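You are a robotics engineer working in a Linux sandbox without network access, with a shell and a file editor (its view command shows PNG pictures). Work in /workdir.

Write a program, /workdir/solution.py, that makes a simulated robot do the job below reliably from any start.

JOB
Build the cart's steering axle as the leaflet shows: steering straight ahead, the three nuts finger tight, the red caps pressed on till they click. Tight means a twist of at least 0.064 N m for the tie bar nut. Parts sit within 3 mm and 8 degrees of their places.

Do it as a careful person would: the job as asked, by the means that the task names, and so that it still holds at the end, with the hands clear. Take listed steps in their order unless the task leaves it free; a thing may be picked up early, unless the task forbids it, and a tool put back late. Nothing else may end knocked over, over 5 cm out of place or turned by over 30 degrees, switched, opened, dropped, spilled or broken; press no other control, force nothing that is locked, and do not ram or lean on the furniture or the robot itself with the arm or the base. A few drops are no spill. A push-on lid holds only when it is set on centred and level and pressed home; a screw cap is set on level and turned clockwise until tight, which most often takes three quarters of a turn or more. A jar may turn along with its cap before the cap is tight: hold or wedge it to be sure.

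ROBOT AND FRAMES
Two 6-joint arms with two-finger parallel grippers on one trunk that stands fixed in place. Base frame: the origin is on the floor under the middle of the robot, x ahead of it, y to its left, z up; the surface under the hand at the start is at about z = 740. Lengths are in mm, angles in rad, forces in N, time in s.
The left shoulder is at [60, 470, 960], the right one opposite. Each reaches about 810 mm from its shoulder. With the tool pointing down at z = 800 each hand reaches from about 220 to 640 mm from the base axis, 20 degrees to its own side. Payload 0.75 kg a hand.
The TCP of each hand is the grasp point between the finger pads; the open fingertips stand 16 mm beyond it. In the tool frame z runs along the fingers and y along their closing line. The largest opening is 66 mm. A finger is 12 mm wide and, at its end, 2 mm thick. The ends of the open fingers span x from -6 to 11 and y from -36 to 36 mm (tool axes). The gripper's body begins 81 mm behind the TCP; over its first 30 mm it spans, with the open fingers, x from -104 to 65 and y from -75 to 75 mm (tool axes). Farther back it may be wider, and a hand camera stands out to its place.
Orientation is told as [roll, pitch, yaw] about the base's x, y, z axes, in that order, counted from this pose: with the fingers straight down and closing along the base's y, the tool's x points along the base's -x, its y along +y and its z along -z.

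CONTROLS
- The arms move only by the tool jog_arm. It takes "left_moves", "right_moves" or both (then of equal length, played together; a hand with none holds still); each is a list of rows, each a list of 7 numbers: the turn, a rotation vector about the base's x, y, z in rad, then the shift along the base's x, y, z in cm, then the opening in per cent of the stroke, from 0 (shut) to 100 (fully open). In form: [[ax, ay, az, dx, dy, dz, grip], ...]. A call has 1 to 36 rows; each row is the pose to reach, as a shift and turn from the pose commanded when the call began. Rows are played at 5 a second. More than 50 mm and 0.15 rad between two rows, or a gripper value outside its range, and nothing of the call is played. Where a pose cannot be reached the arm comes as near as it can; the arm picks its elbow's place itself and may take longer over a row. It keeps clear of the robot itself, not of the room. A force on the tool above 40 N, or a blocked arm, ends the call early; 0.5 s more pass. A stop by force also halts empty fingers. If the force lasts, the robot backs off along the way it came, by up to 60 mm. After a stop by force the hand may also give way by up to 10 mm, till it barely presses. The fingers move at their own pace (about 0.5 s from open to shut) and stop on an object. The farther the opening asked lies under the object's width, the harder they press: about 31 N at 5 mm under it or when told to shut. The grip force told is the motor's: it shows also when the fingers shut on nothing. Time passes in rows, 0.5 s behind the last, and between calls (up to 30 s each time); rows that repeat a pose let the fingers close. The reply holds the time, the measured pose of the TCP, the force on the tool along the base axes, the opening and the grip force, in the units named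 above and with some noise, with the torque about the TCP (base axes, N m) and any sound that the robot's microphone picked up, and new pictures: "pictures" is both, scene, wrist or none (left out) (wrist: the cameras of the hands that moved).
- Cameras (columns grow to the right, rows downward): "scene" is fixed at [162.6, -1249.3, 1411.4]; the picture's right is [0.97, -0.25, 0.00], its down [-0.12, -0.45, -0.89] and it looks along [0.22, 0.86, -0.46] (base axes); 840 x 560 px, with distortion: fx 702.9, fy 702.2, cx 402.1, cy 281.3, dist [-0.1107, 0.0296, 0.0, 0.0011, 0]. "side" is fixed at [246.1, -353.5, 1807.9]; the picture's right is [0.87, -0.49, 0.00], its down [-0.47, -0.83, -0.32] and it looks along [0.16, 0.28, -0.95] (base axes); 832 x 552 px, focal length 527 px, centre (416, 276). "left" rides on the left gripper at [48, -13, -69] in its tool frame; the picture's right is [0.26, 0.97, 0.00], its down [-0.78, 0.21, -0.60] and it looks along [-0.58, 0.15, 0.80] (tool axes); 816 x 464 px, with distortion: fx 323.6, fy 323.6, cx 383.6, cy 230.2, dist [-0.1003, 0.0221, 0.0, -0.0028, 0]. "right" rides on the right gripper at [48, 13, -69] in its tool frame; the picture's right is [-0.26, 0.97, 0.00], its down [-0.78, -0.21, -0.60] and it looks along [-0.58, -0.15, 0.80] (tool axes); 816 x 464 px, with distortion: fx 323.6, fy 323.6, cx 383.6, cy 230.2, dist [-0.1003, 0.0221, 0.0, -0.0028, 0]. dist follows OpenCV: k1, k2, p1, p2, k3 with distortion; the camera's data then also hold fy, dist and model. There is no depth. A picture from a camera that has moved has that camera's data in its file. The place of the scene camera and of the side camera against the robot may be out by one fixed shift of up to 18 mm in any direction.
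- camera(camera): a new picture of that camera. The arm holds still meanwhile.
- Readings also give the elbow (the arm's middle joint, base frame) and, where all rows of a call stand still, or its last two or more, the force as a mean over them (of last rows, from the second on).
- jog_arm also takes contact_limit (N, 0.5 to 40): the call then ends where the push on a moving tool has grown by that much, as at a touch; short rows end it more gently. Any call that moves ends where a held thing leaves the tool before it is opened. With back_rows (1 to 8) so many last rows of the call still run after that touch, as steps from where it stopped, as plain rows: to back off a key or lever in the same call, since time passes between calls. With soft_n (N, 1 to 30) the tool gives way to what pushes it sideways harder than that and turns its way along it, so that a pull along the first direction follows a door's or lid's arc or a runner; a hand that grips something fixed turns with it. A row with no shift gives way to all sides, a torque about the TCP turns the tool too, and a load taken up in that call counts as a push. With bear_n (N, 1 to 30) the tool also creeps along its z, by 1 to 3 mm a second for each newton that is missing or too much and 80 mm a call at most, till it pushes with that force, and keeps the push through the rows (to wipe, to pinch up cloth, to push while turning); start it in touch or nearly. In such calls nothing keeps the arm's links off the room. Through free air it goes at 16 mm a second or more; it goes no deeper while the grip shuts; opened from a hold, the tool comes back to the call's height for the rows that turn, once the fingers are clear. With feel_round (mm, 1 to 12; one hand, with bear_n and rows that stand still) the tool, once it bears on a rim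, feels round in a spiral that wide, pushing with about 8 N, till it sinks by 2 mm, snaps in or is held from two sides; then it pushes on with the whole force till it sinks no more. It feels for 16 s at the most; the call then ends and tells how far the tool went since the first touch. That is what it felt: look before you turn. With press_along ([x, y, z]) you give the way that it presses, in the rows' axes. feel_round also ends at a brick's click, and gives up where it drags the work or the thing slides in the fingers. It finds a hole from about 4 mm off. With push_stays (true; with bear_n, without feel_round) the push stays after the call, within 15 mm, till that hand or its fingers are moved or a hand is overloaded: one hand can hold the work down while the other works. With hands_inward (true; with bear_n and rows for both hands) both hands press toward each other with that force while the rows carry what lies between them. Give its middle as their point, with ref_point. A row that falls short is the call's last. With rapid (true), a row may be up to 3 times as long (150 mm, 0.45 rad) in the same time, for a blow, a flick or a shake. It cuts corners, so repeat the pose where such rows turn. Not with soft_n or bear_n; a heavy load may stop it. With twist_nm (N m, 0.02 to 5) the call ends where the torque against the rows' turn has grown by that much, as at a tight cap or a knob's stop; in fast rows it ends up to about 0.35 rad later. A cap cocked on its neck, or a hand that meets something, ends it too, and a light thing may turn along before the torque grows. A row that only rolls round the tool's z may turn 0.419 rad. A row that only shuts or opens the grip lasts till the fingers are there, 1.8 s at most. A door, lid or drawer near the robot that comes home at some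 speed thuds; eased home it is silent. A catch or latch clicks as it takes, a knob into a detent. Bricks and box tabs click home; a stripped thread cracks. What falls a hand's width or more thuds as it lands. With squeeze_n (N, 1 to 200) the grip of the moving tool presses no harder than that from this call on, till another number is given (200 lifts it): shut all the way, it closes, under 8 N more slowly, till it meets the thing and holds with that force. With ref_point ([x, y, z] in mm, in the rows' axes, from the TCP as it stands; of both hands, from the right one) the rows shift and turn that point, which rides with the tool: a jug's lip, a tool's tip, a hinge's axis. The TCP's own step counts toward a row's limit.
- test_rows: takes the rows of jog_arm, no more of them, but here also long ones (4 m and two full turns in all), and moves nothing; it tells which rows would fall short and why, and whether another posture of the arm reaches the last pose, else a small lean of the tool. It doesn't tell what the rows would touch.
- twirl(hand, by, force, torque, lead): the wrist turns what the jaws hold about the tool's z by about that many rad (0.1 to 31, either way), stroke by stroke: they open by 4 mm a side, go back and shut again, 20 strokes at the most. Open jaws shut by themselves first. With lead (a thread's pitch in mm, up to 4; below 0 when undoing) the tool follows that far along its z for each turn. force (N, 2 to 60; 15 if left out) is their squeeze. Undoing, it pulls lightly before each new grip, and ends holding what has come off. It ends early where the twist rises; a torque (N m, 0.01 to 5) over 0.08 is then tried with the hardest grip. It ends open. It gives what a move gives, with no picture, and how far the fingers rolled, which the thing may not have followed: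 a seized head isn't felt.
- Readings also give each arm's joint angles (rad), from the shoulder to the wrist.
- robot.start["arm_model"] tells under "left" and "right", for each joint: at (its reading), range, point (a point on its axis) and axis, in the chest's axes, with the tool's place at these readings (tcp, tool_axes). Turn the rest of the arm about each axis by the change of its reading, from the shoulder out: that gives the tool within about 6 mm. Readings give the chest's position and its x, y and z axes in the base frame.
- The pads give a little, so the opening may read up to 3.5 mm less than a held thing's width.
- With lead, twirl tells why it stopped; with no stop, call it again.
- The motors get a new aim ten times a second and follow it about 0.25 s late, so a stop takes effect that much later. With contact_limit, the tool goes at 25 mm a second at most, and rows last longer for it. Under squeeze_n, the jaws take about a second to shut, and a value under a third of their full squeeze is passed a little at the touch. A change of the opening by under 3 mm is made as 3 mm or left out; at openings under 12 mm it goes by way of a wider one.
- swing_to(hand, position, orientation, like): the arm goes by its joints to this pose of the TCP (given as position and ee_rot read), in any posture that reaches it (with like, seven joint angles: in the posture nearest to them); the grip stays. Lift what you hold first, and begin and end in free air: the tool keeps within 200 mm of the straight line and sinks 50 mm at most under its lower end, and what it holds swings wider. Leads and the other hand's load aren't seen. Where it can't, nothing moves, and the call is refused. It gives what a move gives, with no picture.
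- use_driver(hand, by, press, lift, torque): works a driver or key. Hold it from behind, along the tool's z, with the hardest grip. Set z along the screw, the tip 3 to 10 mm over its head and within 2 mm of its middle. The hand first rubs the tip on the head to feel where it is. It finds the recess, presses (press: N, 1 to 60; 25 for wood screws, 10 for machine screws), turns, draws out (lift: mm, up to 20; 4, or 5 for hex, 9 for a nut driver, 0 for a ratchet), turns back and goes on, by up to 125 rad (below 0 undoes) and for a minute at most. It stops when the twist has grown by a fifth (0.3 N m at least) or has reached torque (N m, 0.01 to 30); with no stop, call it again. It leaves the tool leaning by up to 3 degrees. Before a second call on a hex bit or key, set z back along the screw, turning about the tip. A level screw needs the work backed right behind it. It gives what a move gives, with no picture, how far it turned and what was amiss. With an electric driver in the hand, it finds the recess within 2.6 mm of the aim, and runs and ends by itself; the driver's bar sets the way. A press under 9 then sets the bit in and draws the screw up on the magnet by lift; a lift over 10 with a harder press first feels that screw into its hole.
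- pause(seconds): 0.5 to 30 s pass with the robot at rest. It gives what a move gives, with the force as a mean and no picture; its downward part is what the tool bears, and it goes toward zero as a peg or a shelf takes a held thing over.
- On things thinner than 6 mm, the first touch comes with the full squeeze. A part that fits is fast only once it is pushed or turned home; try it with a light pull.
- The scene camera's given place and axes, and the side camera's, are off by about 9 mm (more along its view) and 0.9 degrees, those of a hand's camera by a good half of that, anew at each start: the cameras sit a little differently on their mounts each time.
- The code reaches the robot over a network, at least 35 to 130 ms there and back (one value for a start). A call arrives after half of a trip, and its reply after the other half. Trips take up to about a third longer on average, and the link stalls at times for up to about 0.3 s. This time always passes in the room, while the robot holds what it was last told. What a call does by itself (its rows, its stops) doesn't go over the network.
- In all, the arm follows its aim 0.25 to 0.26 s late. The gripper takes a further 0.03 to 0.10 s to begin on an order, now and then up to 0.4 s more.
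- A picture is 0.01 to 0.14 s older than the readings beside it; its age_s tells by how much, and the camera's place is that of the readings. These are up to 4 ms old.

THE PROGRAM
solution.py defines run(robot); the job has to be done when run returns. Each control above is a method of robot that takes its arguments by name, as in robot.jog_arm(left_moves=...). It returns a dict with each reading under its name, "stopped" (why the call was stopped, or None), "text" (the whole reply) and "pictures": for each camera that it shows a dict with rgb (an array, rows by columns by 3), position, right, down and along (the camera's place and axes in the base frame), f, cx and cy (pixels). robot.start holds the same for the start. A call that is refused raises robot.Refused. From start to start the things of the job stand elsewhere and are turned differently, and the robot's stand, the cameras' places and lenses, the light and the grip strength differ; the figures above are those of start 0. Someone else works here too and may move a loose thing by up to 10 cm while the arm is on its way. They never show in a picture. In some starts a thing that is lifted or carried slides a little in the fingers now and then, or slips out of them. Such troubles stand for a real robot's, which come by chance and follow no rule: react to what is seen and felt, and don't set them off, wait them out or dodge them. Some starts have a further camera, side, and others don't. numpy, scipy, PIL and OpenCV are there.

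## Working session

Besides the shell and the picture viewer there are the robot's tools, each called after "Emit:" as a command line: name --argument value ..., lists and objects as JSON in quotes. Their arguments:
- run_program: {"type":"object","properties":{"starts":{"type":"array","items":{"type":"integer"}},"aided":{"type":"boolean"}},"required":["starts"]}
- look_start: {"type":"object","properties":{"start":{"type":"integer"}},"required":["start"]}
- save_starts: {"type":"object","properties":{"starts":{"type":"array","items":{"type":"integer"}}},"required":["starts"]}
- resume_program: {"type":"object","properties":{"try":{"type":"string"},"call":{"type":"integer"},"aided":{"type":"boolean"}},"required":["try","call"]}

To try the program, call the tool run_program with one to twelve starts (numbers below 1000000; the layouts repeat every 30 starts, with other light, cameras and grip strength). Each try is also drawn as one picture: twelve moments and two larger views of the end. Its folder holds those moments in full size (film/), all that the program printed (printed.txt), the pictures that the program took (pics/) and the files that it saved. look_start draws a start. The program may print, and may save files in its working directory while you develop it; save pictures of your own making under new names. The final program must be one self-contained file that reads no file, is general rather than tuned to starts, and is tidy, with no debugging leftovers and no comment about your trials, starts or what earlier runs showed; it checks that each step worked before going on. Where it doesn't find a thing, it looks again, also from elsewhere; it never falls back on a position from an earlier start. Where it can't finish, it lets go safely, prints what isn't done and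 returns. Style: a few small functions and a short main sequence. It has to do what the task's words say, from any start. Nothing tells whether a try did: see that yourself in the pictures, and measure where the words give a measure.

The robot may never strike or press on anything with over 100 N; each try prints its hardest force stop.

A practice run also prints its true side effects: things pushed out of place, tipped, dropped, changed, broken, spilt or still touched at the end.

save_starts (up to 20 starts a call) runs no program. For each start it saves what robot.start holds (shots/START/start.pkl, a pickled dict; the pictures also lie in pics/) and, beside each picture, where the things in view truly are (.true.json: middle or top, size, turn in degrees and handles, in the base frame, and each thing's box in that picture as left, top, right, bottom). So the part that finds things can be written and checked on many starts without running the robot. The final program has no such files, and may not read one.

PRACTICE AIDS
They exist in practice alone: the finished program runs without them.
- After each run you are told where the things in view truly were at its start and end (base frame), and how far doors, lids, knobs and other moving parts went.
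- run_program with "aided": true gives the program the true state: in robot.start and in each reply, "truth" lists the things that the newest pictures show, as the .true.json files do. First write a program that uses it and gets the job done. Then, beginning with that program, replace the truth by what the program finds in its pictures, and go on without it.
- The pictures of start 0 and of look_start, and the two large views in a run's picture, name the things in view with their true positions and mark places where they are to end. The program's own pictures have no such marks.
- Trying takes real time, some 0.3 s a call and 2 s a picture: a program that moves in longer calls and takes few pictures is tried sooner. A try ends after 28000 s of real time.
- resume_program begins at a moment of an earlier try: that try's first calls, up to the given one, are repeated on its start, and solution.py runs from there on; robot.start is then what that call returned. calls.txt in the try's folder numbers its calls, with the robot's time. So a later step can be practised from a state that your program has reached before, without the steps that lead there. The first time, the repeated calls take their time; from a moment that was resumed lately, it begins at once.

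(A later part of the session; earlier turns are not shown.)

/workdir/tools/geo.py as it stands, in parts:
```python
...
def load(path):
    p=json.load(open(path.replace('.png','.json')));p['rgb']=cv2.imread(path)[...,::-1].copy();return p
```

View /workdir/v/a.png

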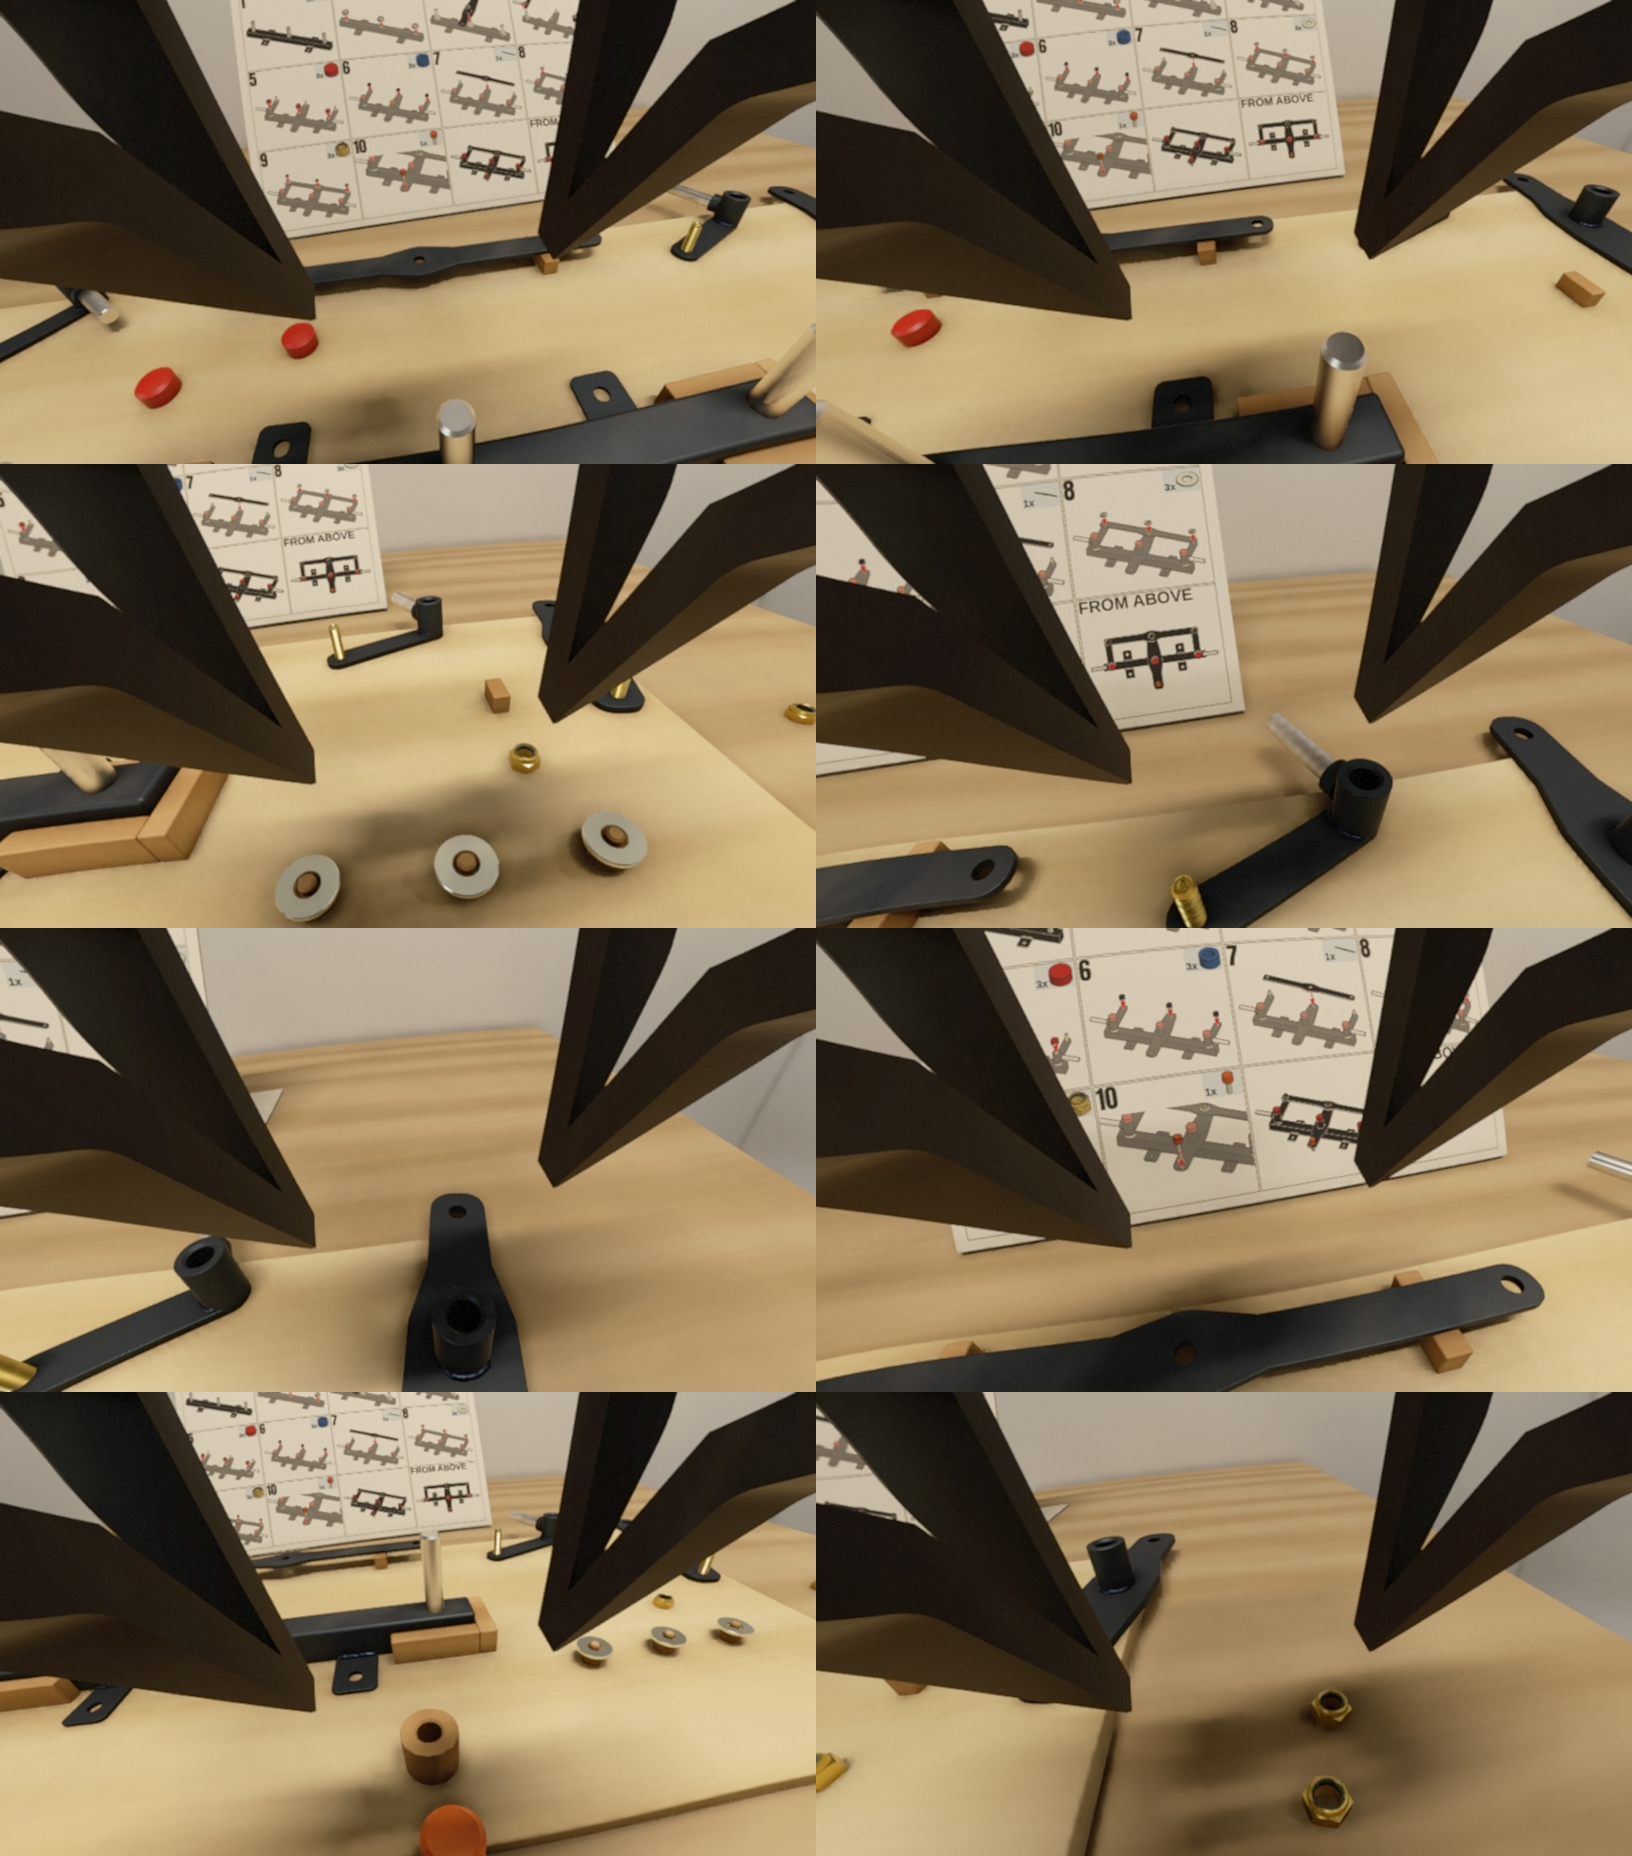

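View /workdir/v/b.png

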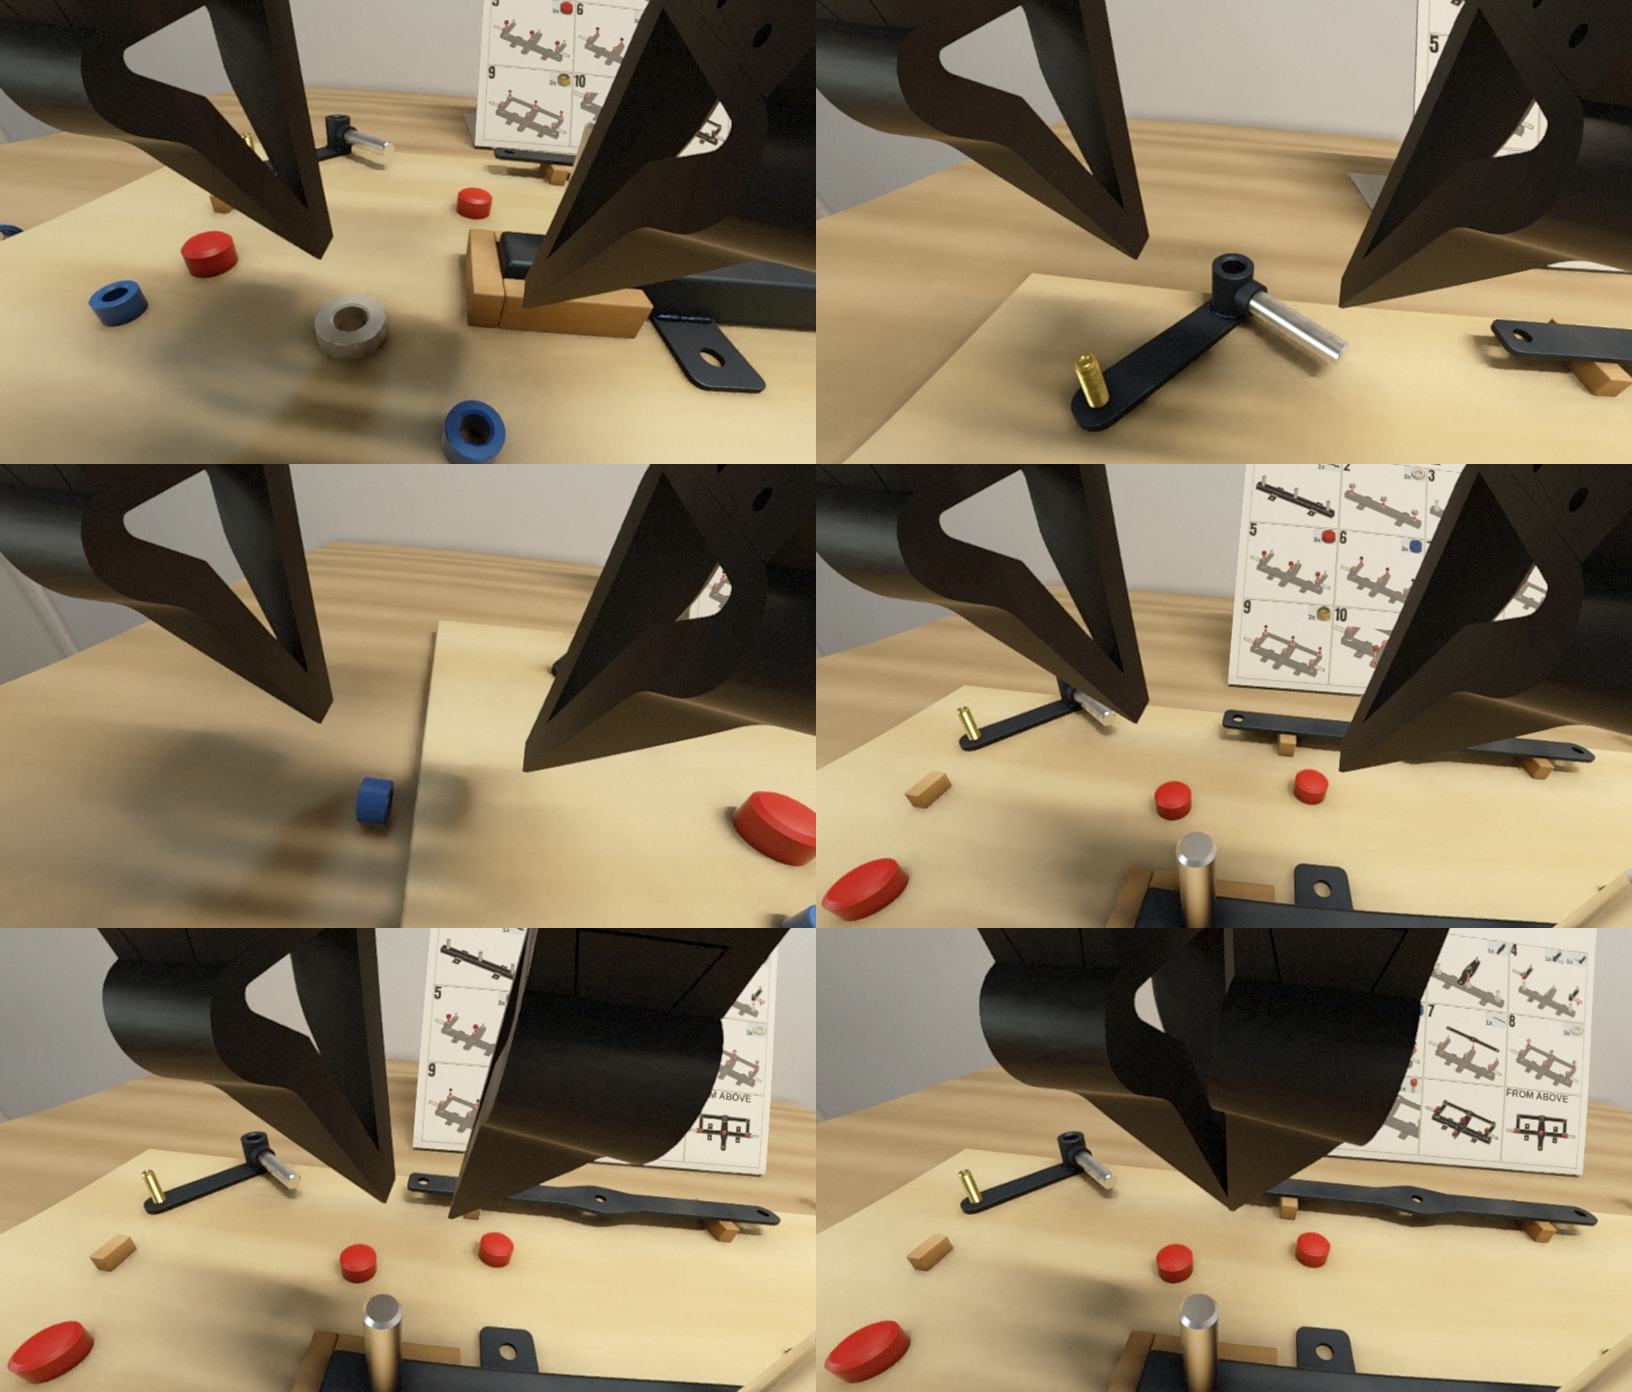

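```bash
cd /workdir
cat > tools/exp1.py <<'EOF'
import numpy as np, pickle, cv2
from scipy.spatial.transform import Rotation as Rot
R0=np.diag([-1.,1,-1])
def rpy(r,p,y): return Rot.from_euler('xyz',[r,p,y]).as_matrix()@R0
LOG=[]
class Arm:
    def __init__(s,robot,h):
        s.r=robot;s.h=h;st=robot.start;s.sh=np.array([60,470 if h=='left' else -470,960.])
        s.p=np.array(st[h+'_position']);s.R=rpy(*st[h+'_ee_rot']);s.g=100
    def go(s,p,R,g=None,hold=1,tag='',**k):
        if g is not None:s.g=g
        d=np.array(p,float)-s.p;w=Rot.from_matrix(R@s.R.T).as_rotvec()
        n=int(max(1,np.ceil(np.linalg.norm(d)/40),np.ceil(np.linalg.norm(w)/.14)))
        rows=[[*(w*i/n),*(d*i/n/10),s.g] for i in range(1,n+1)]
        rows+=[rows[-1]]*hold
        o=s.r.jog_arm(**{s.h+'_moves':[[float(x) for x in r] for r in rows]},**k)
        s.p=np.array(p,float);s.R=R
        bad=[k for k in o if 'reach' in k]
        if bad or o['stopped']:
            print(bad,o['stopped'],p); s.p=np.array(o[s.h+'_position']);s.R=rpy(*o[s.h+'_ee_rot'])
        e={k:v for k,v in o.items() if k not in('pictures','text')}
        e.update(hand=s.h,cp=s.p.copy(),cR=s.R.copy(),tag=tag,bad=bool(bad),g=s.g)
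        for c,pic in (o.get('pictures') or {}).items():
            e['cam']={k:v for k,v in pic.items() if k!='rgb'};e['img']=f'im{len(LOG):03d}.png';cv2.imwrite(e['img'],pic['rgb'][...,::-1])
        LOG.append(e)
        return o
def run(robot):
    rng=np.random.default_rng(1)
    arms={h:Arm(robot,h) for h in('left','right')}
    try:
      for h,sg in(('left',1),('right',-1)):
        a=arms[h];b=arms['right' if h=='left' else 'left']
        b.go([330,-sg*400,1000],rpy(0,0,0))
        n=0
        while n<34:
            look=np.array([rng.uniform(400,520),-50+sg*rng.uniform(-20,200),770])
            az=np.arctan2(look[1]-a.sh[1],look[0]-60)
            R=rpy(0,0,az)@R0@Rot.from_euler('y',rng.uniform(-0.45,0.35)).as_matrix()@R0@R0
            R=R@Rot.from_euler('z',rng.uniform(-1.3,1.3)).as_matrix()
            view=R@np.array([-0.38,0.15*sg,0.91]);d=rng.uniform(170,330)
            p=look-view*d-R@np.array([48,-13*sg,-69])
            W=p-200*R[:,2]
            if p[2]<885 or not 300<np.linalg.norm(W-a.sh)<580 or (p+R@[-104,0,-81])[2]<900 or (p+R@[65,0,-81])[2]<900: continue
            a.go(p,R,pictures='wrist',tag='view',hold=2);n+=1
        # small steps
        R=rpy(0,-0.2,-sg*0.8);p=np.array([440,sg*90.,900])
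        a.go(p+[0,0,30],R)
        a.go(p,R)
        for ax in range(3):
            for d in [2]*4+[-2]*8+[2]*4:
                p=p+np.eye(3)[ax]*d
                a.go(p,R,hold=0,tag='step',**({'pictures':'wrist'} if len(LOG)%4==0 else {}))
        for g in(70,45,25,10,0,100): a.go(p,R,g=g,hold=4,tag='grip',pictures='wrist')
        a.go(p+[0,0,80],R)
    finally:
        pickle.dump(dict(log=LOG,model=robot.start['arm_model']),open('log.pkl','wb'))
EOF
cp tools/exp1.py solution.py
```

```text
(no output)
```

Emit:
run_program --starts '[0,13,22]'

```text
start 0: the simulator could not run this start; take another

start 13: the simulator could not run this start; take another

start 22: the simulator could not run this start; take another
```

```bash
cd /workdir; ls runs; ls runs/*start13 | head -20
```

```text
003_start0
004_start0
005_start0
005_start13
005_start22
pics
printed.txt
solution.py
```

```bash
cd /workdir; ls -la runs/005_start13 runs/005_start13/pics; cat runs/005_start13/printed.txt | head; python3 - <<'EOF'
import numpy as np
from scipy.spatial.transform import Rotation as Rot
R0=np.diag([-1.,1,-1])
def rpy(r,p,y): return Rot.from_euler('xyz',[r,p,y]).as_matrix()@R0
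print(rpy(0,0,0.3)@R0@Rot.from_euler('y',0.1).as_matrix()@R0@R0)
EOF
```

```text
runs/005_start13:
total 20
drwxr-xr-x 4 agent agent 4096 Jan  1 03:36 .
drwxr-xr-x 7 agent agent 4096 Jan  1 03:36 ..
drwxr-xr-x 2 agent agent 4096 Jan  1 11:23 .link
drwxr-xr-x 2 agent agent 4096 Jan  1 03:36 pics
-rw-r--r-- 1 agent agent    0 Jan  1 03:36 printed.txt
-rw-r--r-- 1 agent agent 2853 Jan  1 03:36 solution.py

runs/005_start13/pics:
total 2304
drwxr-xr-x 2 agent agent   4096 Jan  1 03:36 .
drwxr-xr-x 4 agent agent   4096 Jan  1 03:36 ..
-rw-r--r-- 1 agent agent    270 Jan  1  1970 000_left.json
-rw-r--r-- 1 agent agent 547340 Jan  1  1970 000_left.png
-rw-r--r-- 1 agent agent    275 Jan  1  1970 000_right.json
-rw-r--r-- 1 agent agent 511427 Jan  1  1970 000_right.png
-rw-r--r-- 1 agent agent    271 Jan  1  1970 000_scene.json
-rw-r--r-- 1 agent agent 608484 Jan  1  1970 000_scene.png
-rw-r--r-- 1 agent agent    195 Jan  1  1970 000_side.json
-rw-r--r-- 1 agent agent 661653 Jan  1  1970 000_side.png
[[ 0.95056379 -0.29552021  0.09537451]
 [ 0.29404384  0.95533649  0.02950279]
 [-0.09983342  0.          0.99500417]]
```

```bash
cd /workdir; ps aux --sort=-%cpu | head -5
cat > tools/watchdog.txt <<'EOF'

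import threading as _th, os as _os, sys as _sys, time as _time, ctypes as _ct
_plain_run = run
def run(robot, limit=LIMIT_S):
    main = _th.get_ident(); done = _th.Event()
    def dog():
        if not done.wait(limit):
            print('WATCHDOG', flush=True)
            _ct.pythonapi.PyThreadState_SetAsyncExc(_ct.c_ulong(main), _ct.py_object(KeyboardInterrupt))
            if not done.wait(90): _os._exit(3)
    _th.Thread(target=dog, daemon=True).start()
    t = _time.time()
    try: _plain_run(robot)
    finally:
        done.set(); print('real s', round(_time.time() - t), 'cpu s', round(_time.process_time()))
EOF
cat > tools/mock.py <<'EOF'
"""Kinematic stand-in: only to catch crashes and endless loops."""
import sys, pickle, os, importlib.util, numpy as np, tempfile
from scipy.spatial.transform import Rotation as Rot
R0=np.diag([-1.,1,-1])
class Mock:
    class Refused(Exception): pass
    def __init__(s):
        s.start=pickle.load(open('/workdir/shots/0/start.pkl','rb'));s.n=0
        s.p={h:np.array(s.start[h+'_position']) for h in('left','right')}
        s.R={h:Rot.from_euler('xyz',s.start[h+'_ee_rot']).as_matrix()@R0 for h in s.p};s.g={h:66. for h in s.p}
    def reply(s,pics=()):
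        s.n+=1;o={k:v for k,v in s.start.items() if k not in('pictures','arm_model')}
        for h in s.p:
            o[h+'_position']=list(s.p[h]);o[h+'_ee_rot']=list(Rot.from_matrix(s.R[h]@R0).as_euler('xyz'));o[h+'_opening']=s.g[h]
        o['pictures']={c:dict(s.start['pictures'][c]) for c in pics};return o
    def jog_arm(s,left_moves=None,right_moves=None,pictures=None,**k):
        hs=[]
        for h,rows in(('left',left_moves),('right',right_moves)):
            if rows is None: continue
            a=np.array([[0]*7]+rows,float);assert 1<=len(rows)<=36,len(rows)
            if not k.get('rapid'): assert np.linalg.norm(np.diff(a[:,3:6],axis=0),axis=1).max()<=5.0001
            assert 0<=a[:,6].min() and a[:,6].max()<=100
            s.p[h]=s.p[h]+a[-1,3:6]*10;s.R[h]=Rot.from_rotvec(a[-1,:3]).as_matrix()@s.R[h];s.g[h]=a[-1,6]*.66;hs.append(h)
        return s.reply(hs if pictures else ())
    def camera(s,camera): return s.reply([camera])
    def pause(s,**k): return s.reply()
    def twirl(s,**k): return s.reply()
    def test_rows(s,**k): return s.reply()
    def swing_to(s,**k): return s.reply()
if __name__=='__main__':
    spec=importlib.util.spec_from_file_location('m',os.path.abspath(sys.argv[1]));m=importlib.util.module_from_spec(spec);spec.loader.exec_module(m)
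    with tempfile.TemporaryDirectory() as d:
        os.chdir(d);r=Mock();m.run(r);print('mock calls',r.n)
EOF
python3 - <<'EOF'
s=open('/workdir/tools/exp1.py').read()
s=s.replace("        while n<34:\n","        for _ in range(3000):\n            if n>=34: break\n")
s=s.replace("R=rpy(0,0,az)@R0@Rot.from_euler('y',rng.uniform(-0.45,0.35)).as_matrix()@R0@R0","R=rpy(0,rng.uniform(-0.45,0.35),az)")
open('/workdir/tools/exp1.py','w').write(s)
EOF
cat > tools/exp.sh <<'EOF'
#!/bin/bash
# usage: exp.sh file limit_seconds : builds solution.py with the watchdog and dry-runs it
cd /workdir; cat $1 > solution.py; sed "s/LIMIT_S/$2/" tools/watchdog.txt >> solution.py; timeout 200 python3 tools/mock.py solution.py | tail -5
EOF
chmod +x tools/exp.sh; tools/exp.sh tools/exp1.py 900
```

```text
USER       PID %CPU %MEM    VSZ   RSS TTY      STAT START   TIME COMMAND
root         1  0.2  0.3  64732 12940 ?        S<Ll 03:01   1:02 /process_api --firecracker-init --addr 0.0.0.0:2024 --max-ws-buffer-size 32768 --block-local-connections --log-vsock-port 5002 --control-vsock-port 5001 --listen-vsock-port 2024 --tcp-readiness-only --auth-required
root      1695  0.1  0.0      0     0 ?        I    11:33   0:00 [kdamond.0]
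root       707  0.0  0.0      0     0 ?        I    03:22   0:01 [kworker/0:0-virtio_vsock]
real s 2 cpu s 3
mock calls 184
```

Emit:
run_program --starts '[0]'

```text
start 0: the program ran to its end; ended at 284 s after 184 calls; force stops 0; side effects: none; picture: runs/006_start0/film.png
truly, at the start (base frame, mm): left steering knuckle middle [553.0, 240.0, 768.0], turned 54.0 degrees; right steering knuckle middle [601.0, -301.0, 768.0], turned 23.0 degrees; steering yoke middle [551.0, -456.0, 768.0], turned 80.0 degrees; steering tie bar middle [581.0, -50.0, 768.0], turned -90.0 degrees; thrust collar middle [397.0, 170.0, 756.0], turned 20.0 degrees; link spacer middle [361.0, 127.0, 757.0], turned -2.0 degrees; tie bar washer middle [385.0, -282.0, 762.0], turned -90.0 degrees; thrust collar middle [304.0, 253.0, 756.0], turned 137.0 degrees; link spacer middle [392.0, 262.0, 757.0], turned 93.0 degrees; tie bar washer middle [385.0, -334.0, 762.0], turned -90.0 degrees; thrust collar middle [315.0, 322.0, 756.0], turned -114.0 degrees; link spacer middle [433.0, 384.0, 748.0], turned 178.0 degrees; tie bar washer middle [385.0, -386.0, 762.0], turned -90.0 degrees; drawbar pin middle [286.0, -177.0, 762.0], turned -132.0 degrees; tie bar nut middle [410.0, -542.0, 744.0], turned 70.0 degrees; kingpin cap middle [527.0, 36.0, 759.0], turned -104.0 degrees
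truly, at the end (base frame, mm): left steering knuckle middle [553.0, 240.0, 768.0], turned 54.0 degrees; right steering knuckle middle [601.0, -301.0, 768.0], turned 23.0 degrees; steering yoke middle [551.0, -456.0, 768.0], turned 80.0 degrees; steering tie bar middle [581.0, -50.0, 768.0], turned -90.0 degrees; thrust collar middle [397.0, 170.0, 756.0], turned 20.0 degrees; link spacer middle [361.0, 127.0, 757.0], turned -2.0 degrees; tie bar washer middle [385.0, -282.0, 762.0], turned -90.0 degrees; thrust collar middle [304.0, 253.0, 756.0], turned 137.0 degrees; link spacer middle [392.0, 262.0, 757.0], turned 93.0 degrees; tie bar washer middle [385.0, -334.0, 762.0], turned -90.0 degrees; thrust collar middle [315.0, 322.0, 756.0], turned -114.0 degrees; link spacer middle [433.0, 384.0, 748.0], turned 178.0 degrees; tie bar washer middle [385.0, -386.0, 762.0], turned -90.0 degrees; drawbar pin middle [286.0, -177.0, 762.0], turned -132.0 degrees; tie bar nut middle [410.0, -542.0, 744.0], turned 70.0 degrees; kingpin cap middle [527.0, 36.0, 759.0], turned -104.0 degrees
real s 261 cpu s 5
```

```bash
cd /workdir; ls runs; ls runs/006* | head -8; cat runs/006*/printed.txt; tail -2 runs/006*/calls.txt
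```

```text
003_start0
004_start0
005_start0
005_start13
005_start22
006_start0
calls.txt
film
film.png
im001.png
im002.png
im003.png
im004.png
im005.png
real s 261 cpu s 5
183 282.5 s jog_arm
184 283.7 s jog_arm
```

Emit:
run_program --starts '[13,22,34,47]'

```text
start 13: the program ran to its end; ended at 276 s after 184 calls; force stops 0; side effects: none; picture: runs/007_start13/film.png
truly, at the start (base frame, mm): left steering knuckle middle [623.0, 221.0, 768.0], turned -151.0 degrees; right steering knuckle middle [546.0, -310.0, 768.0], turned 157.0 degrees; steering yoke middle [627.0, -508.0, 756.0], turned 76.0 degrees; steering tie bar middle [631.0, -50.0, 768.0], turned -90.0 degrees; thrust collar middle [559.0, 0.0, 756.0], turned -163.0 degrees; link spacer middle [376.0, -51.0, 757.0], turned -152.0 degrees; tie bar washer middle [435.0, -282.0, 762.0], turned -90.0 degrees; thrust collar middle [492.0, 276.0, 756.0], turned 37.0 degrees; link spacer middle [424.0, 256.0, 757.0], turned 141.0 degrees; tie bar washer middle [435.0, -334.0, 762.0], turned -90.0 degrees; thrust collar middle [544.0, 343.0, 756.0], turned 55.0 degrees; link spacer middle [431.0, 310.0, 757.0], turned 45.0 degrees; tie bar washer middle [435.0, -386.0, 762.0], turned -90.0 degrees; drawbar pin middle [355.0, -188.0, 774.0], turned -25.0 degrees; tie bar nut middle [504.0, -416.0, 756.0], turned 117.0 degrees; kingpin cap middle [462.0, 146.0, 759.0], turned 84.0 degrees
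truly, at the end (base frame, mm): left steering knuckle middle [623.0, 221.0, 768.0], turned -151.0 degrees; right steering knuckle middle [546.0, -310.0, 768.0], turned 157.0 degrees; steering yoke middle [627.0, -508.0, 756.0], turned 76.0 degrees; steering tie bar middle [631.0, -50.0, 768.0], turned -90.0 degrees; thrust collar middle [559.0, 0.0, 756.0], turned -163.0 degrees; link spacer middle [376.0, -51.0, 757.0], turned -152.0 degrees; tie bar washer middle [435.0, -282.0, 762.0], turned -90.0 degrees; thrust collar middle [492.0, 276.0, 756.0], turned 37.0 degrees; link spacer middle [424.0, 256.0, 757.0], turned 141.0 degrees; tie bar washer middle [435.0, -334.0, 762.0], turned -90.0 degrees; thrust collar middle [544.0, 343.0, 756.0], turned 55.0 degrees; link spacer middle [431.0, 310.0, 757.0], turned 45.0 degrees; tie bar washer middle [435.0, -386.0, 762.0], turned -90.0 degrees; drawbar pin middle [355.0, -188.0, 774.0], turned -25.0 degrees; tie bar nut middle [504.0, -416.0, 756.0], turned 117.0 degrees; kingpin cap middle [462.0, 146.0, 759.0], turned 84.0 degrees
real s 252 cpu s 5

start 22: the program ran to its end; ended at 288 s after 184 calls; force stops 0; side effects: none; picture: runs/007_start22/film.png
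truly, at the start (base frame, mm): left steering knuckle middle [528.0, 130.0, 768.0], turned 128.0 degrees; right steering knuckle middle [414.0, -342.0, 768.0], turned -20.0 degrees; steering yoke middle [461.0, -544.0, 765.0], turned -22.0 degrees; steering tie bar middle [531.0, -100.0, 768.0], turned -90.0 degrees; thrust collar middle [262.0, -44.0, 756.0], turned 118.0 degrees; link spacer middle [420.0, 142.0, 757.0], turned -83.0 degrees; tie bar washer middle [335.0, -332.0, 762.0], turned -90.0 degrees; thrust collar middle [298.0, 19.0, 756.0], turned 109.0 degrees; link spacer middle [411.0, 106.0, 757.0], turned -43.0 degrees; tie bar washer middle [335.0, -384.0, 762.0], turned -90.0 degrees; thrust collar middle [432.0, 269.0, 756.0], turned -92.0 degrees; link spacer middle [313.0, 274.0, 757.0], turned 164.0 degrees; tie bar washer middle [335.0, -436.0, 762.0], turned -90.0 degrees; drawbar pin middle [283.0, -194.0, 774.0], turned -27.0 degrees; tie bar nut middle [383.0, -466.0, 756.0], turned 72.0 degrees; kingpin cap middle [399.0, 207.0, 759.0], turned -171.0 degrees
truly, at the end (base frame, mm): left steering knuckle middle [528.0, 130.0, 768.0], turned 128.0 degrees; right steering knuckle middle [414.0, -342.0, 768.0], turned -20.0 degrees; steering yoke middle [461.0, -544.0, 765.0], turned -22.0 degrees; steering tie bar middle [531.0, -100.0, 768.0], turned -90.0 degrees; thrust collar middle [262.0, -44.0, 756.0], turned 118.0 degrees; link spacer middle [420.0, 142.0, 757.0], turned -83.0 degrees; tie bar washer middle [335.0, -332.0, 762.0], turned -90.0 degrees; thrust collar middle [298.0, 19.0, 756.0], turned 109.0 degrees; link spacer middle [411.0, 106.0, 757.0], turned -43.0 degrees; tie bar washer middle [335.0, -384.0, 762.0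], turned -90.0 degrees; thrust collar middle [432.0, 269.0, 756.0], turned -92.0 degrees; link spacer middle [313.0, 274.0, 757.0], turned 164.0 degrees; tie bar washer middle [335.0, -436.0, 762.0], turned -90.0 degrees; drawbar pin middle [283.0, -194.0, 774.0], turned -27.0 degrees; tie bar nut middle [383.0, -466.0, 756.0], turned 72.0 degrees; kingpin cap middle [399.0, 207.0, 759.0], turned -171.0 degrees
real s 267 cpu s 5

start 34: the program ran to its end; ended at 279 s after 184 calls; force stops 0; side effects: none; picture: runs/007_start34/film.png
truly, at the start (base frame, mm): left steering knuckle middle [536.0, 244.0, 768.0], turned -90.0 degrees; right steering knuckle middle [577.0, -351.0, 768.0], turned 9.0 degrees; steering yoke middle [441.0, -492.0, 763.0], turned -76.0 degrees; steering tie bar middle [581.0, -50.0, 768.0], turned -90.0 degrees; thrust collar middle [339.0, 272.0, 756.0], turned -26.0 degrees; link spacer middle [309.0, 218.0, 757.0], turned 149.0 degrees; tie bar washer middle [385.0, -282.0, 762.0], turned -90.0 degrees; thrust collar middle [477.0, 175.0, 756.0], turned 3.0 degrees; link spacer middle [547.0, 160.0, 757.0], turned -85.0 degrees; tie bar washer middle [385.0, -334.0, 762.0], turned -90.0 degrees; thrust collar middle [415.0, 297.0, 756.0], turned 101.0 degrees; link spacer middle [279.0, 145.0, 745.0], turned -146.0 degrees; tie bar washer middle [385.0, -386.0, 762.0], turned -90.0 degrees; drawbar pin middle [283.0, -248.0, 762.0], turned -74.0 degrees; tie bar nut middle [275.0, -325.0, 744.0], turned -31.0 degrees; kingpin cap middle [263.0, 87.0, 747.0], turned -26.0 degrees
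truly, at the end (base frame, mm): left steering knuckle middle [536.0, 244.0, 768.0], turned -90.0 degrees; right steering knuckle middle [577.0, -351.0, 768.0], turned 9.0 degrees; steering yoke middle [441.0, -492.0, 763.0], turned -76.0 degrees; steering tie bar middle [581.0, -50.0, 768.0], turned -90.0 degrees; thrust collar middle [339.0, 272.0, 756.0], turned -26.0 degrees; link spacer middle [309.0, 218.0, 757.0], turned 149.0 degrees; tie bar washer middle [385.0, -282.0, 762.0], turned -90.0 degrees; thrust collar middle [477.0, 175.0, 756.0], turned 3.0 degrees; link spacer middle [547.0, 160.0, 757.0], turned -85.0 degrees; tie bar washer middle [385.0, -334.0, 762.0], turned -90.0 degrees; thrust collar middle [415.0, 297.0, 756.0], turned 101.0 degrees; link spacer middle [279.0, 145.0, 745.0], turned -146.0 degrees; tie bar washer middle [385.0, -386.0, 762.0], turned -90.0 degrees; drawbar pin middle [283.0, -248.0, 762.0], turned -74.0 degrees; tie bar nut middle [275.0, -325.0, 744.0], turned -31.0 degrees; kingpin cap middle [263.0, 87.0, 747.0], turned -26.0 degrees
real s 258 cpu s 5

start 47: the program ran to its end; ended at 287 s after 184 calls; force stops 0; side effects: none; picture: runs/007_start47/film.png
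truly, at the start (base frame, mm): left steering knuckle middle [529.0, 248.0, 768.0], turned -22.0 degrees; right steering knuckle middle [549.0, -310.0, 768.0], turned 175.0 degrees; steering yoke middle [433.0, -517.0, 763.0], turned -123.0 degrees; steering tie bar middle [581.0, -50.0, 768.0], turned -90.0 degrees; thrust collar middle [609.0, 121.0, 756.0], turned -161.0 degrees; link spacer middle [363.0, 288.0, 757.0], turned 166.0 degrees; tie bar washer middle [385.0, -282.0, 762.0], turned -90.0 degrees; thrust collar middle [511.0, 108.0, 756.0], turned -146.0 degrees; link spacer middle [468.0, 147.0, 757.0], turned -38.0 degrees; tie bar washer middle [385.0, -334.0, 762.0], turned -90.0 degrees; thrust collar middle [438.0, 305.0, 756.0], turned 158.0 degrees; link spacer middle [524.0, 350.0, 757.0], turned 45.0 degrees; tie bar washer middle [385.0, -386.0, 762.0], turned -90.0 degrees; drawbar pin middle [286.0, -274.0, 762.0], turned 130.0 degrees; tie bar nut middle [426.0, -317.0, 756.0], turned -120.0 degrees; kingpin cap middle [296.0, 174.0, 759.0], turned -30.0 degrees
truly, at the end (base frame, mm): left steering knuckle middle [529.0, 248.0, 768.0], turned -22.0 degrees; right steering knuckle middle [549.0, -310.0, 768.0], turned 175.0 degrees; steering yoke middle [433.0, -517.0, 763.0], turned -123.0 degrees; steering tie bar middle [581.0, -50.0, 768.0], turned -90.0 degrees; thrust collar middle [609.0, 121.0, 756.0], turned -161.0 degrees; link spacer middle [363.0, 288.0, 757.0], turned 166.0 degrees; tie bar washer middle [385.0, -282.0, 762.0], turned -90.0 degrees; thrust collar middle [511.0, 108.0, 756.0], turned -146.0 degrees; link spacer middle [468.0, 147.0, 757.0], turned -38.0 degrees; tie bar washer middle [385.0, -334.0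, 762.0], turned -90.0 degrees; thrust collar middle [438.0, 305.0, 756.0], turned 158.0 degrees; link spacer middle [524.0, 350.0, 757.0], turned 45.0 degrees; tie bar washer middle [385.0, -386.0, 762.0], turned -90.0 degrees; drawbar pin middle [286.0, -274.0, 762.0], turned 130.0 degrees; tie bar nut middle [426.0, -317.0, 756.0], turned -120.0 degrees; kingpin cap middle [296.0, 174.0, 759.0], turned -30.0 degrees
real s 261 cpu s 5
```

```bash
cd /workdir; cat runs/007*/printed.txt; cat > tools/kin.py <<'EOF'
import numpy as np
from scipy.spatial.transform import Rotation as Rot
R0=np.diag([-1.,1,-1])
def rpy(r,p,y): return Rot.from_euler('xyz',[r,p,y]).as_matrix()@R0
J6=[0,1,3,4,5,6]
class Kin:
    def __init__(s,m):
        s.at=np.array(m['at'])[J6];s.pt=np.array(m['point'])[J6]+[0,0,960];s.ax=np.array(m['axis'])[J6];s.ax/=np.linalg.norm(s.ax,axis=1)[:,None]
        s.p=np.array(m['tcp'])+[0,0,960];s.R=Rot.from_matrix(np.array(m['tool_axes']).T).as_matrix()
    def fk(s,q):
        R=np.eye(3);t=np.zeros(3);A=[];P=[]
        for a,p,d in zip(s.ax,s.pt,q-s.at):
            A.append(R@a);P.append(R@p+t);r=Rot.from_rotvec(a*d).as_matrix();t=R@(p-r@p)+t;R=R@r
        p=R@s.p+t;A=np.array(A);P=np.array(P)
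        return p,R@s.R,np.vstack([np.cross(A,p-P).T,A.T]),A,P
    def ik(s,p,R,q):
        q=np.array(q,float)
        for _ in range(20):
            a,B,J,_,_=s.fk(q);q=q+np.linalg.solve(J,np.r_[p-a,Rot.from_matrix(R@B.T).as_rotvec()])
        return q
EOF
python3 - <<'EOF'
import sys; sys.path.insert(0,'/workdir/tools')
from kin import *; import pickle
np.set_printoptions(precision=1,suppress=True,linewidth=200)
d=pickle.load(open('/workdir/runs/006_start0/log.pkl','rb'))
for h in ['left']:
    k=Kin(d['model'][h]); 
    for e in d['log']:
        if e['hand']!=h or e['tag'] not in('step','view'): continue
        qr=np.array(e[h+'_joint angles'])[J6]
        q=k.ik(np.array(e[h+'_position']),rpy(*e[h+'_ee_rot']),qr);qc=k.ik(e['cp'],e['cR'],qr)
        if e['tag']=='step': print(e['cp'],np.array(e[h+'_position'])-e['cp'],'lag',(q-qc)*1e3,'F',e[h+'_force'])
        elif int(e['img'][2:5])<12: print('view',np.array(e[h+'_position'])-e['cp'],'lag',(q-qc)*1e3,'ik-read',(q-qr)*1e3)
EOF
```

```text
real s 252 cpu s 5
real s 267 cpu s 5
real s 258 cpu s 5
real s 261 cpu s 5
view [-4.7  3.  -1.3] lag [ -6.2   2.3  -3.   24.3  31.4 -13.3] ik-read [ 0.3  0.6  0.3 -0.4 -0.2  0.2]
view [ -1.2   3.1 -16.7] lag [ -1.8  13.3  30.2   0.6 -16.6  -1.9] ik-read [ 0.8 -0.6  1.  -0.8 -0.7  0.4]
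view [-2.1  2.9 -0.4] lag [ -1.4 -16.2  29.6   1.7 -11.9   1.4] ik-read [-0.3 -1.1  1.3  0.4 -1.4 -1.2]
view [-2.2 -1.2  1.9] lag [ -2.3   5.9 -15.2  17.7  20.7   4.3] ik-read [ 1.  -1.2  1.8  1.2 -2.3 -0.1]
view [-0.7  3.3 -4. ] lag [-10.9   5.8   3.1  25.2   7.1 -26.5] ik-read [-0.6 -0.2  1.3  0.3  0.3  0.7]
view [ 0.1  4.6 -1.1] lag [-13.3   2.1  -3.   23.7  22.5 -18.3] ik-read [ 0.6  0.2  1.2  1.3 -0.2 -0.7]
view [ 0.9 -0.7  5.6] lag [ -6.9  -3.8 -12.6  17.6  12.5 -15.3] ik-read [ 0.2 -0.7 -0.4 -0.5 -0.7  1.3]
view [-4.4  4.5 -3.3] lag [ -0.4 -16.2  39.2   8.6 -15.4  -6.1] ik-read [ 0.1 -0.   1.4 -0.8 -1.2 -1.2]
view [  0.8   2.5 -10. ] lag [-2.9 17.2  4.1 -3.4 -1.6 -0.7] ik-read [ 0.7 -0.   0.7  1.9  0.5 -0.5]
view [-3.3  1.5 -0.3] lag [-6.7 -3.9  7.7 20.5  7.2 -1.1] ik-read [ 1.2  0.5  0.9 -1.1 -0.8 -0.1]
view [-2.4  0.4 -3.8] lag [ -5.8  16.  -12.1  21.4  29.1 -20.7] ik-read [-0.7  0.5 -0.7  0.9 -0.4 -1.7]
[442.  90. 900.] [-2.9 -0.1  1.9] lag [-2.7 -8.1  7.4 20.   2.1 -8. ] F [0.3, -0.5, 0.3]
[444.  90. 900.] [-4.3  0.4  0. ] lag [-1.2 -8.9 15.  19.2 -1.6 -9.2] F [-1.7, 2.6, 0.7]
[446.  90. 900.] [-4.6  1.8 -2.1] lag [ -2.8  -8.3  20.8  19.4  -3.9 -10.8] F [-3.1, 4.0, -0.2]
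[448.  90. 900.] [-4.9  2.1 -0.9] lag [ -3.3 -11.1  21.5  21.   -1.7 -14. ] F [-2.7, 3.6, -0.2]
[446.  90. 900.] [-2.6  1.9 -1. ] lag [ -6.3  -4.6  10.6  21.6   2.8 -17.1] F [-0.2, 0.6, 0.4]
[444.  90. 900.] [-0.7  2.  -1.1] lag [ -8.5  -0.    2.9  20.5   5.8 -16.8] F [2.7, -0.7, 1.1]
[442.  90. 900.] [-1.6  1.8 -3.9] lag [ -7.4   5.7   1.7  21.5   8.2 -17.2] F [1.9, -2.5, 1.0]
[440.  90. 900.] [-1.7  1.7 -5.7] lag [ -6.6  10.2  -0.3  20.    9.6 -14.8] F [3.7, -1.9, 0.3]
[438.  90. 900.] [-0.9  2.1 -7.5] lag [ -8.3  13.8  -0.3  20.2   7.  -15.7] F [3.2, -3.7, -0.4]
[436.  90. 900.] [ -1.5   2.8 -10.9] lag [ -8.8  18.9   1.9  21.4   6.6 -16.9] F [3.4, -2.9, -0.3]
[434.  90. 900.] [ -2.4   2.3 -11.4] lag [ -6.8  19.2   3.2  21.2   6.  -14.9] F [3.4, -3.5, -0.1]
[432.  90. 900.] [ -1.7   2.9 -11.7] lag [ -8.7  19.8   3.3  21.7   5.2 -17.1] F [3.8, -4.4, -0.6]
[434.  90. 900.] [ -3.9   3.1 -11.8] lag [ -5.8  13.5  14.7  21.1  -0.8 -14. ] F [1.1, -1.2, -0.3]
[436.  90. 900.] [ -5.6   2.7 -11.2] lag [ -2.8   8.3  21.7  20.4  -4.7 -10.7] F [-0.8, 0.5, -1.4]
[438.  90. 900.] [-6.7  1.6 -9.6] lag [ 0.6  4.5 23.  18.7 -5.2 -7.4] F [-1.9, 1.2, -0.8]
[440.  90. 900.] [-6.   1.9 -6.2] lag [-1.2 -1.  21.  20.2 -1.7 -9.8] F [-2.8, 2.1, -1.2]
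[440.  92. 900.] [-4.7  1.  -6.1] lag [-1.   3.7 12.7 17.8  1.  -8.5] F [0.6, -1.0, -0.1]
[440.  94. 900.] [-3.7 -0.1 -6. ] lag [ -1.    8.8   3.6  18.1   5.1 -10.6] F [2.6, -2.9, -0.6]
[440.  96. 900.] [-3.5  0.4 -8.2] lag [ -1.9  13.8   2.1  18.1   6.7 -11.6] F [3.4, -2.4, -0.2]
[440.  98. 900.] [ -4.    0.2 -10.4] lag [ -0.9  17.5   3.1  17.8   5.  -10.5] F [4.1, -4.1, -0.3]
[440.  96. 900.] [ -4.    2.3 -10.3] lag [ -4.1  12.3  11.6  18.9   1.7 -16.2] F [1.1, -1.5, -0.4]
[440.  94. 900.] [ -3.9   4.2 -10. ] lag [ -7.    7.6  18.7  19.6  -0.6 -19.3] F [-1.0, 0.2, -1.5]
[440.  92. 900.] [-3.7  6.  -9.9] lag [ -9.3   3.5  25.4  18.6  -3.3 -19.1] F [-1.7, 1.5, -1.7]
[440.  90. 900.] [-3.7  5.5 -7.1] lag [ -9.3  -2.4  26.6  20.7  -4.6 -18. ] F [-2.0, 1.3, -0.9]
[440.  88. 900.] [-4.4  4.5 -4.5] lag [ -6.7  -7.3  26.4  20.   -3.7 -14.2] F [-1.8, 2.4, -0.9]
[440.  86. 900.] [-3.1  4.8 -1.5] lag [ -8.9 -11.4  23.8  20.4  -2.  -15.4] F [-2.4, 3.4, -0.3]
[440.  84. 900.] [-3.3  4.2 -1.2] lag [ -7.8 -12.2  24.3  20.2  -3.9 -14.1] F [-3.1, 2.9, -1.2]
[440.  82. 900.] [-3.   3.6 -1.1] lag [ -7.3 -10.1  20.5  20.   -2.1 -13.5] F [-2.2, 3.7, -0.4]
[440.  84. 900.] [-2.9  1.4 -1.1] lag [ -4.5  -4.3  10.2  19.8   2.3 -12.6] F [0.1, -0.8, 1.0]
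[440.  86. 900.] [-2.6 -0.2 -1. ] lag [ -2.7   0.5   1.7  19.4   6.1 -10.6] F [1.5, -2.0, 0.5]
[440.  88. 900.] [-3.   0.3 -3.9] lag [ -2.6   4.6   4.   18.6   4.8 -12.2] F [2.1, -2.0, -0.2]
[440.  90. 900.] [-3.4  1.1 -7.1] lag [ -3.   10.3   4.2  18.3   6.9 -11.5] F [2.9, -3.8, -0.4]
[440.  90. 902.] [-3.6  1.4 -9.4] lag [ -3.2  12.1   8.9  18.5   1.4 -12.9] F [2.6, -3.4, 0.0]
[440.  90. 904.] [ -3.8   1.9 -11.4] lag [ -3.6  15.1  10.3  18.5   1.1 -13.2] F [0.8, -0.3, -0.6]
[440.  90. 906.] [ -4.3   2.4 -13.3] lag [ -3.6  15.8  15.4  18.4  -2.8 -13.1] F [1.1, -0.6, -1.3]
[440.  90. 908.] [ -4.6   3.1 -14.9] lag [ -4.2  16.2  20.1  18.5  -5.8 -13.7] F [0.0, 0.2, -2.7]
[440.  90. 906.] [ -4.4   3.  -12.6] lag [ -4.3  14.6  14.8  18.5   1.1 -13.8] F [1.0, -1.6, -1.8]
[440.  90. 904.] [ -3.9   2.8 -10.5] lag [ -4.8  11.   14.4  18.7   0.1 -14.4] F [3.6, -3.4, -0.8]
[440.  90. 902.] [-3.5  2.4 -8.3] lag [ -4.7  10.    8.5  18.5   5.9 -13.3] F [2.5, -2.6, 0.9]
[440.  90. 900.] [-3.   1.7 -6.5] lag [ -4.4   8.5   5.4  18.4   6.5 -11.9] F [2.7, -1.9, -0.3]
[440.  90. 898.] [-2.7  1.4 -4.5] lag [ -4.4   5.9   3.3  18.5   8.2 -12.1] F [0.4, -1.5, -0.7]
[440.  90. 896.] [-2.2  0.7 -2.2] lag [ -4.2   2.5   1.9  18.9   7.  -13.1] F [1.2, -1.5, 0.8]
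[440.  90. 894.] [-1.5  0.2 -0.3] lag [ -4.4   1.5  -2.5  18.8   9.5 -12.4] F [1.0, -0.4, 0.3]
[440.  90. 892.] [-2.6  1.2 -1.4] lag [ -4.3  -1.2   5.7  18.8   5.9 -12.4] F [1.8, -1.2, 0.3]
[440.  90. 894.] [-2.6  1.3 -3.5] lag [ -4.4   0.9   9.4  18.9   0.1 -12.6] F [1.6, -1.2, -0.2]
[440.  90. 896.] [-3.3  2.  -5.8] lag [ -4.4   2.   15.2  18.8  -3.8 -12.5] F [0.4, -0.5, -0.6]
[440.  90. 898.] [-3.9  2.7 -8. ] lag [ -4.6   4.3  18.1  18.7  -4.1 -12.5] F [-0.5, -0.7, 0.3]
[440.  90. 900.] [-4.8  3.7 -9.9] lag [ -4.7   6.2  20.7  18.6  -1.4 -13.6] F [-1.4, 0.8, -0.5]
```

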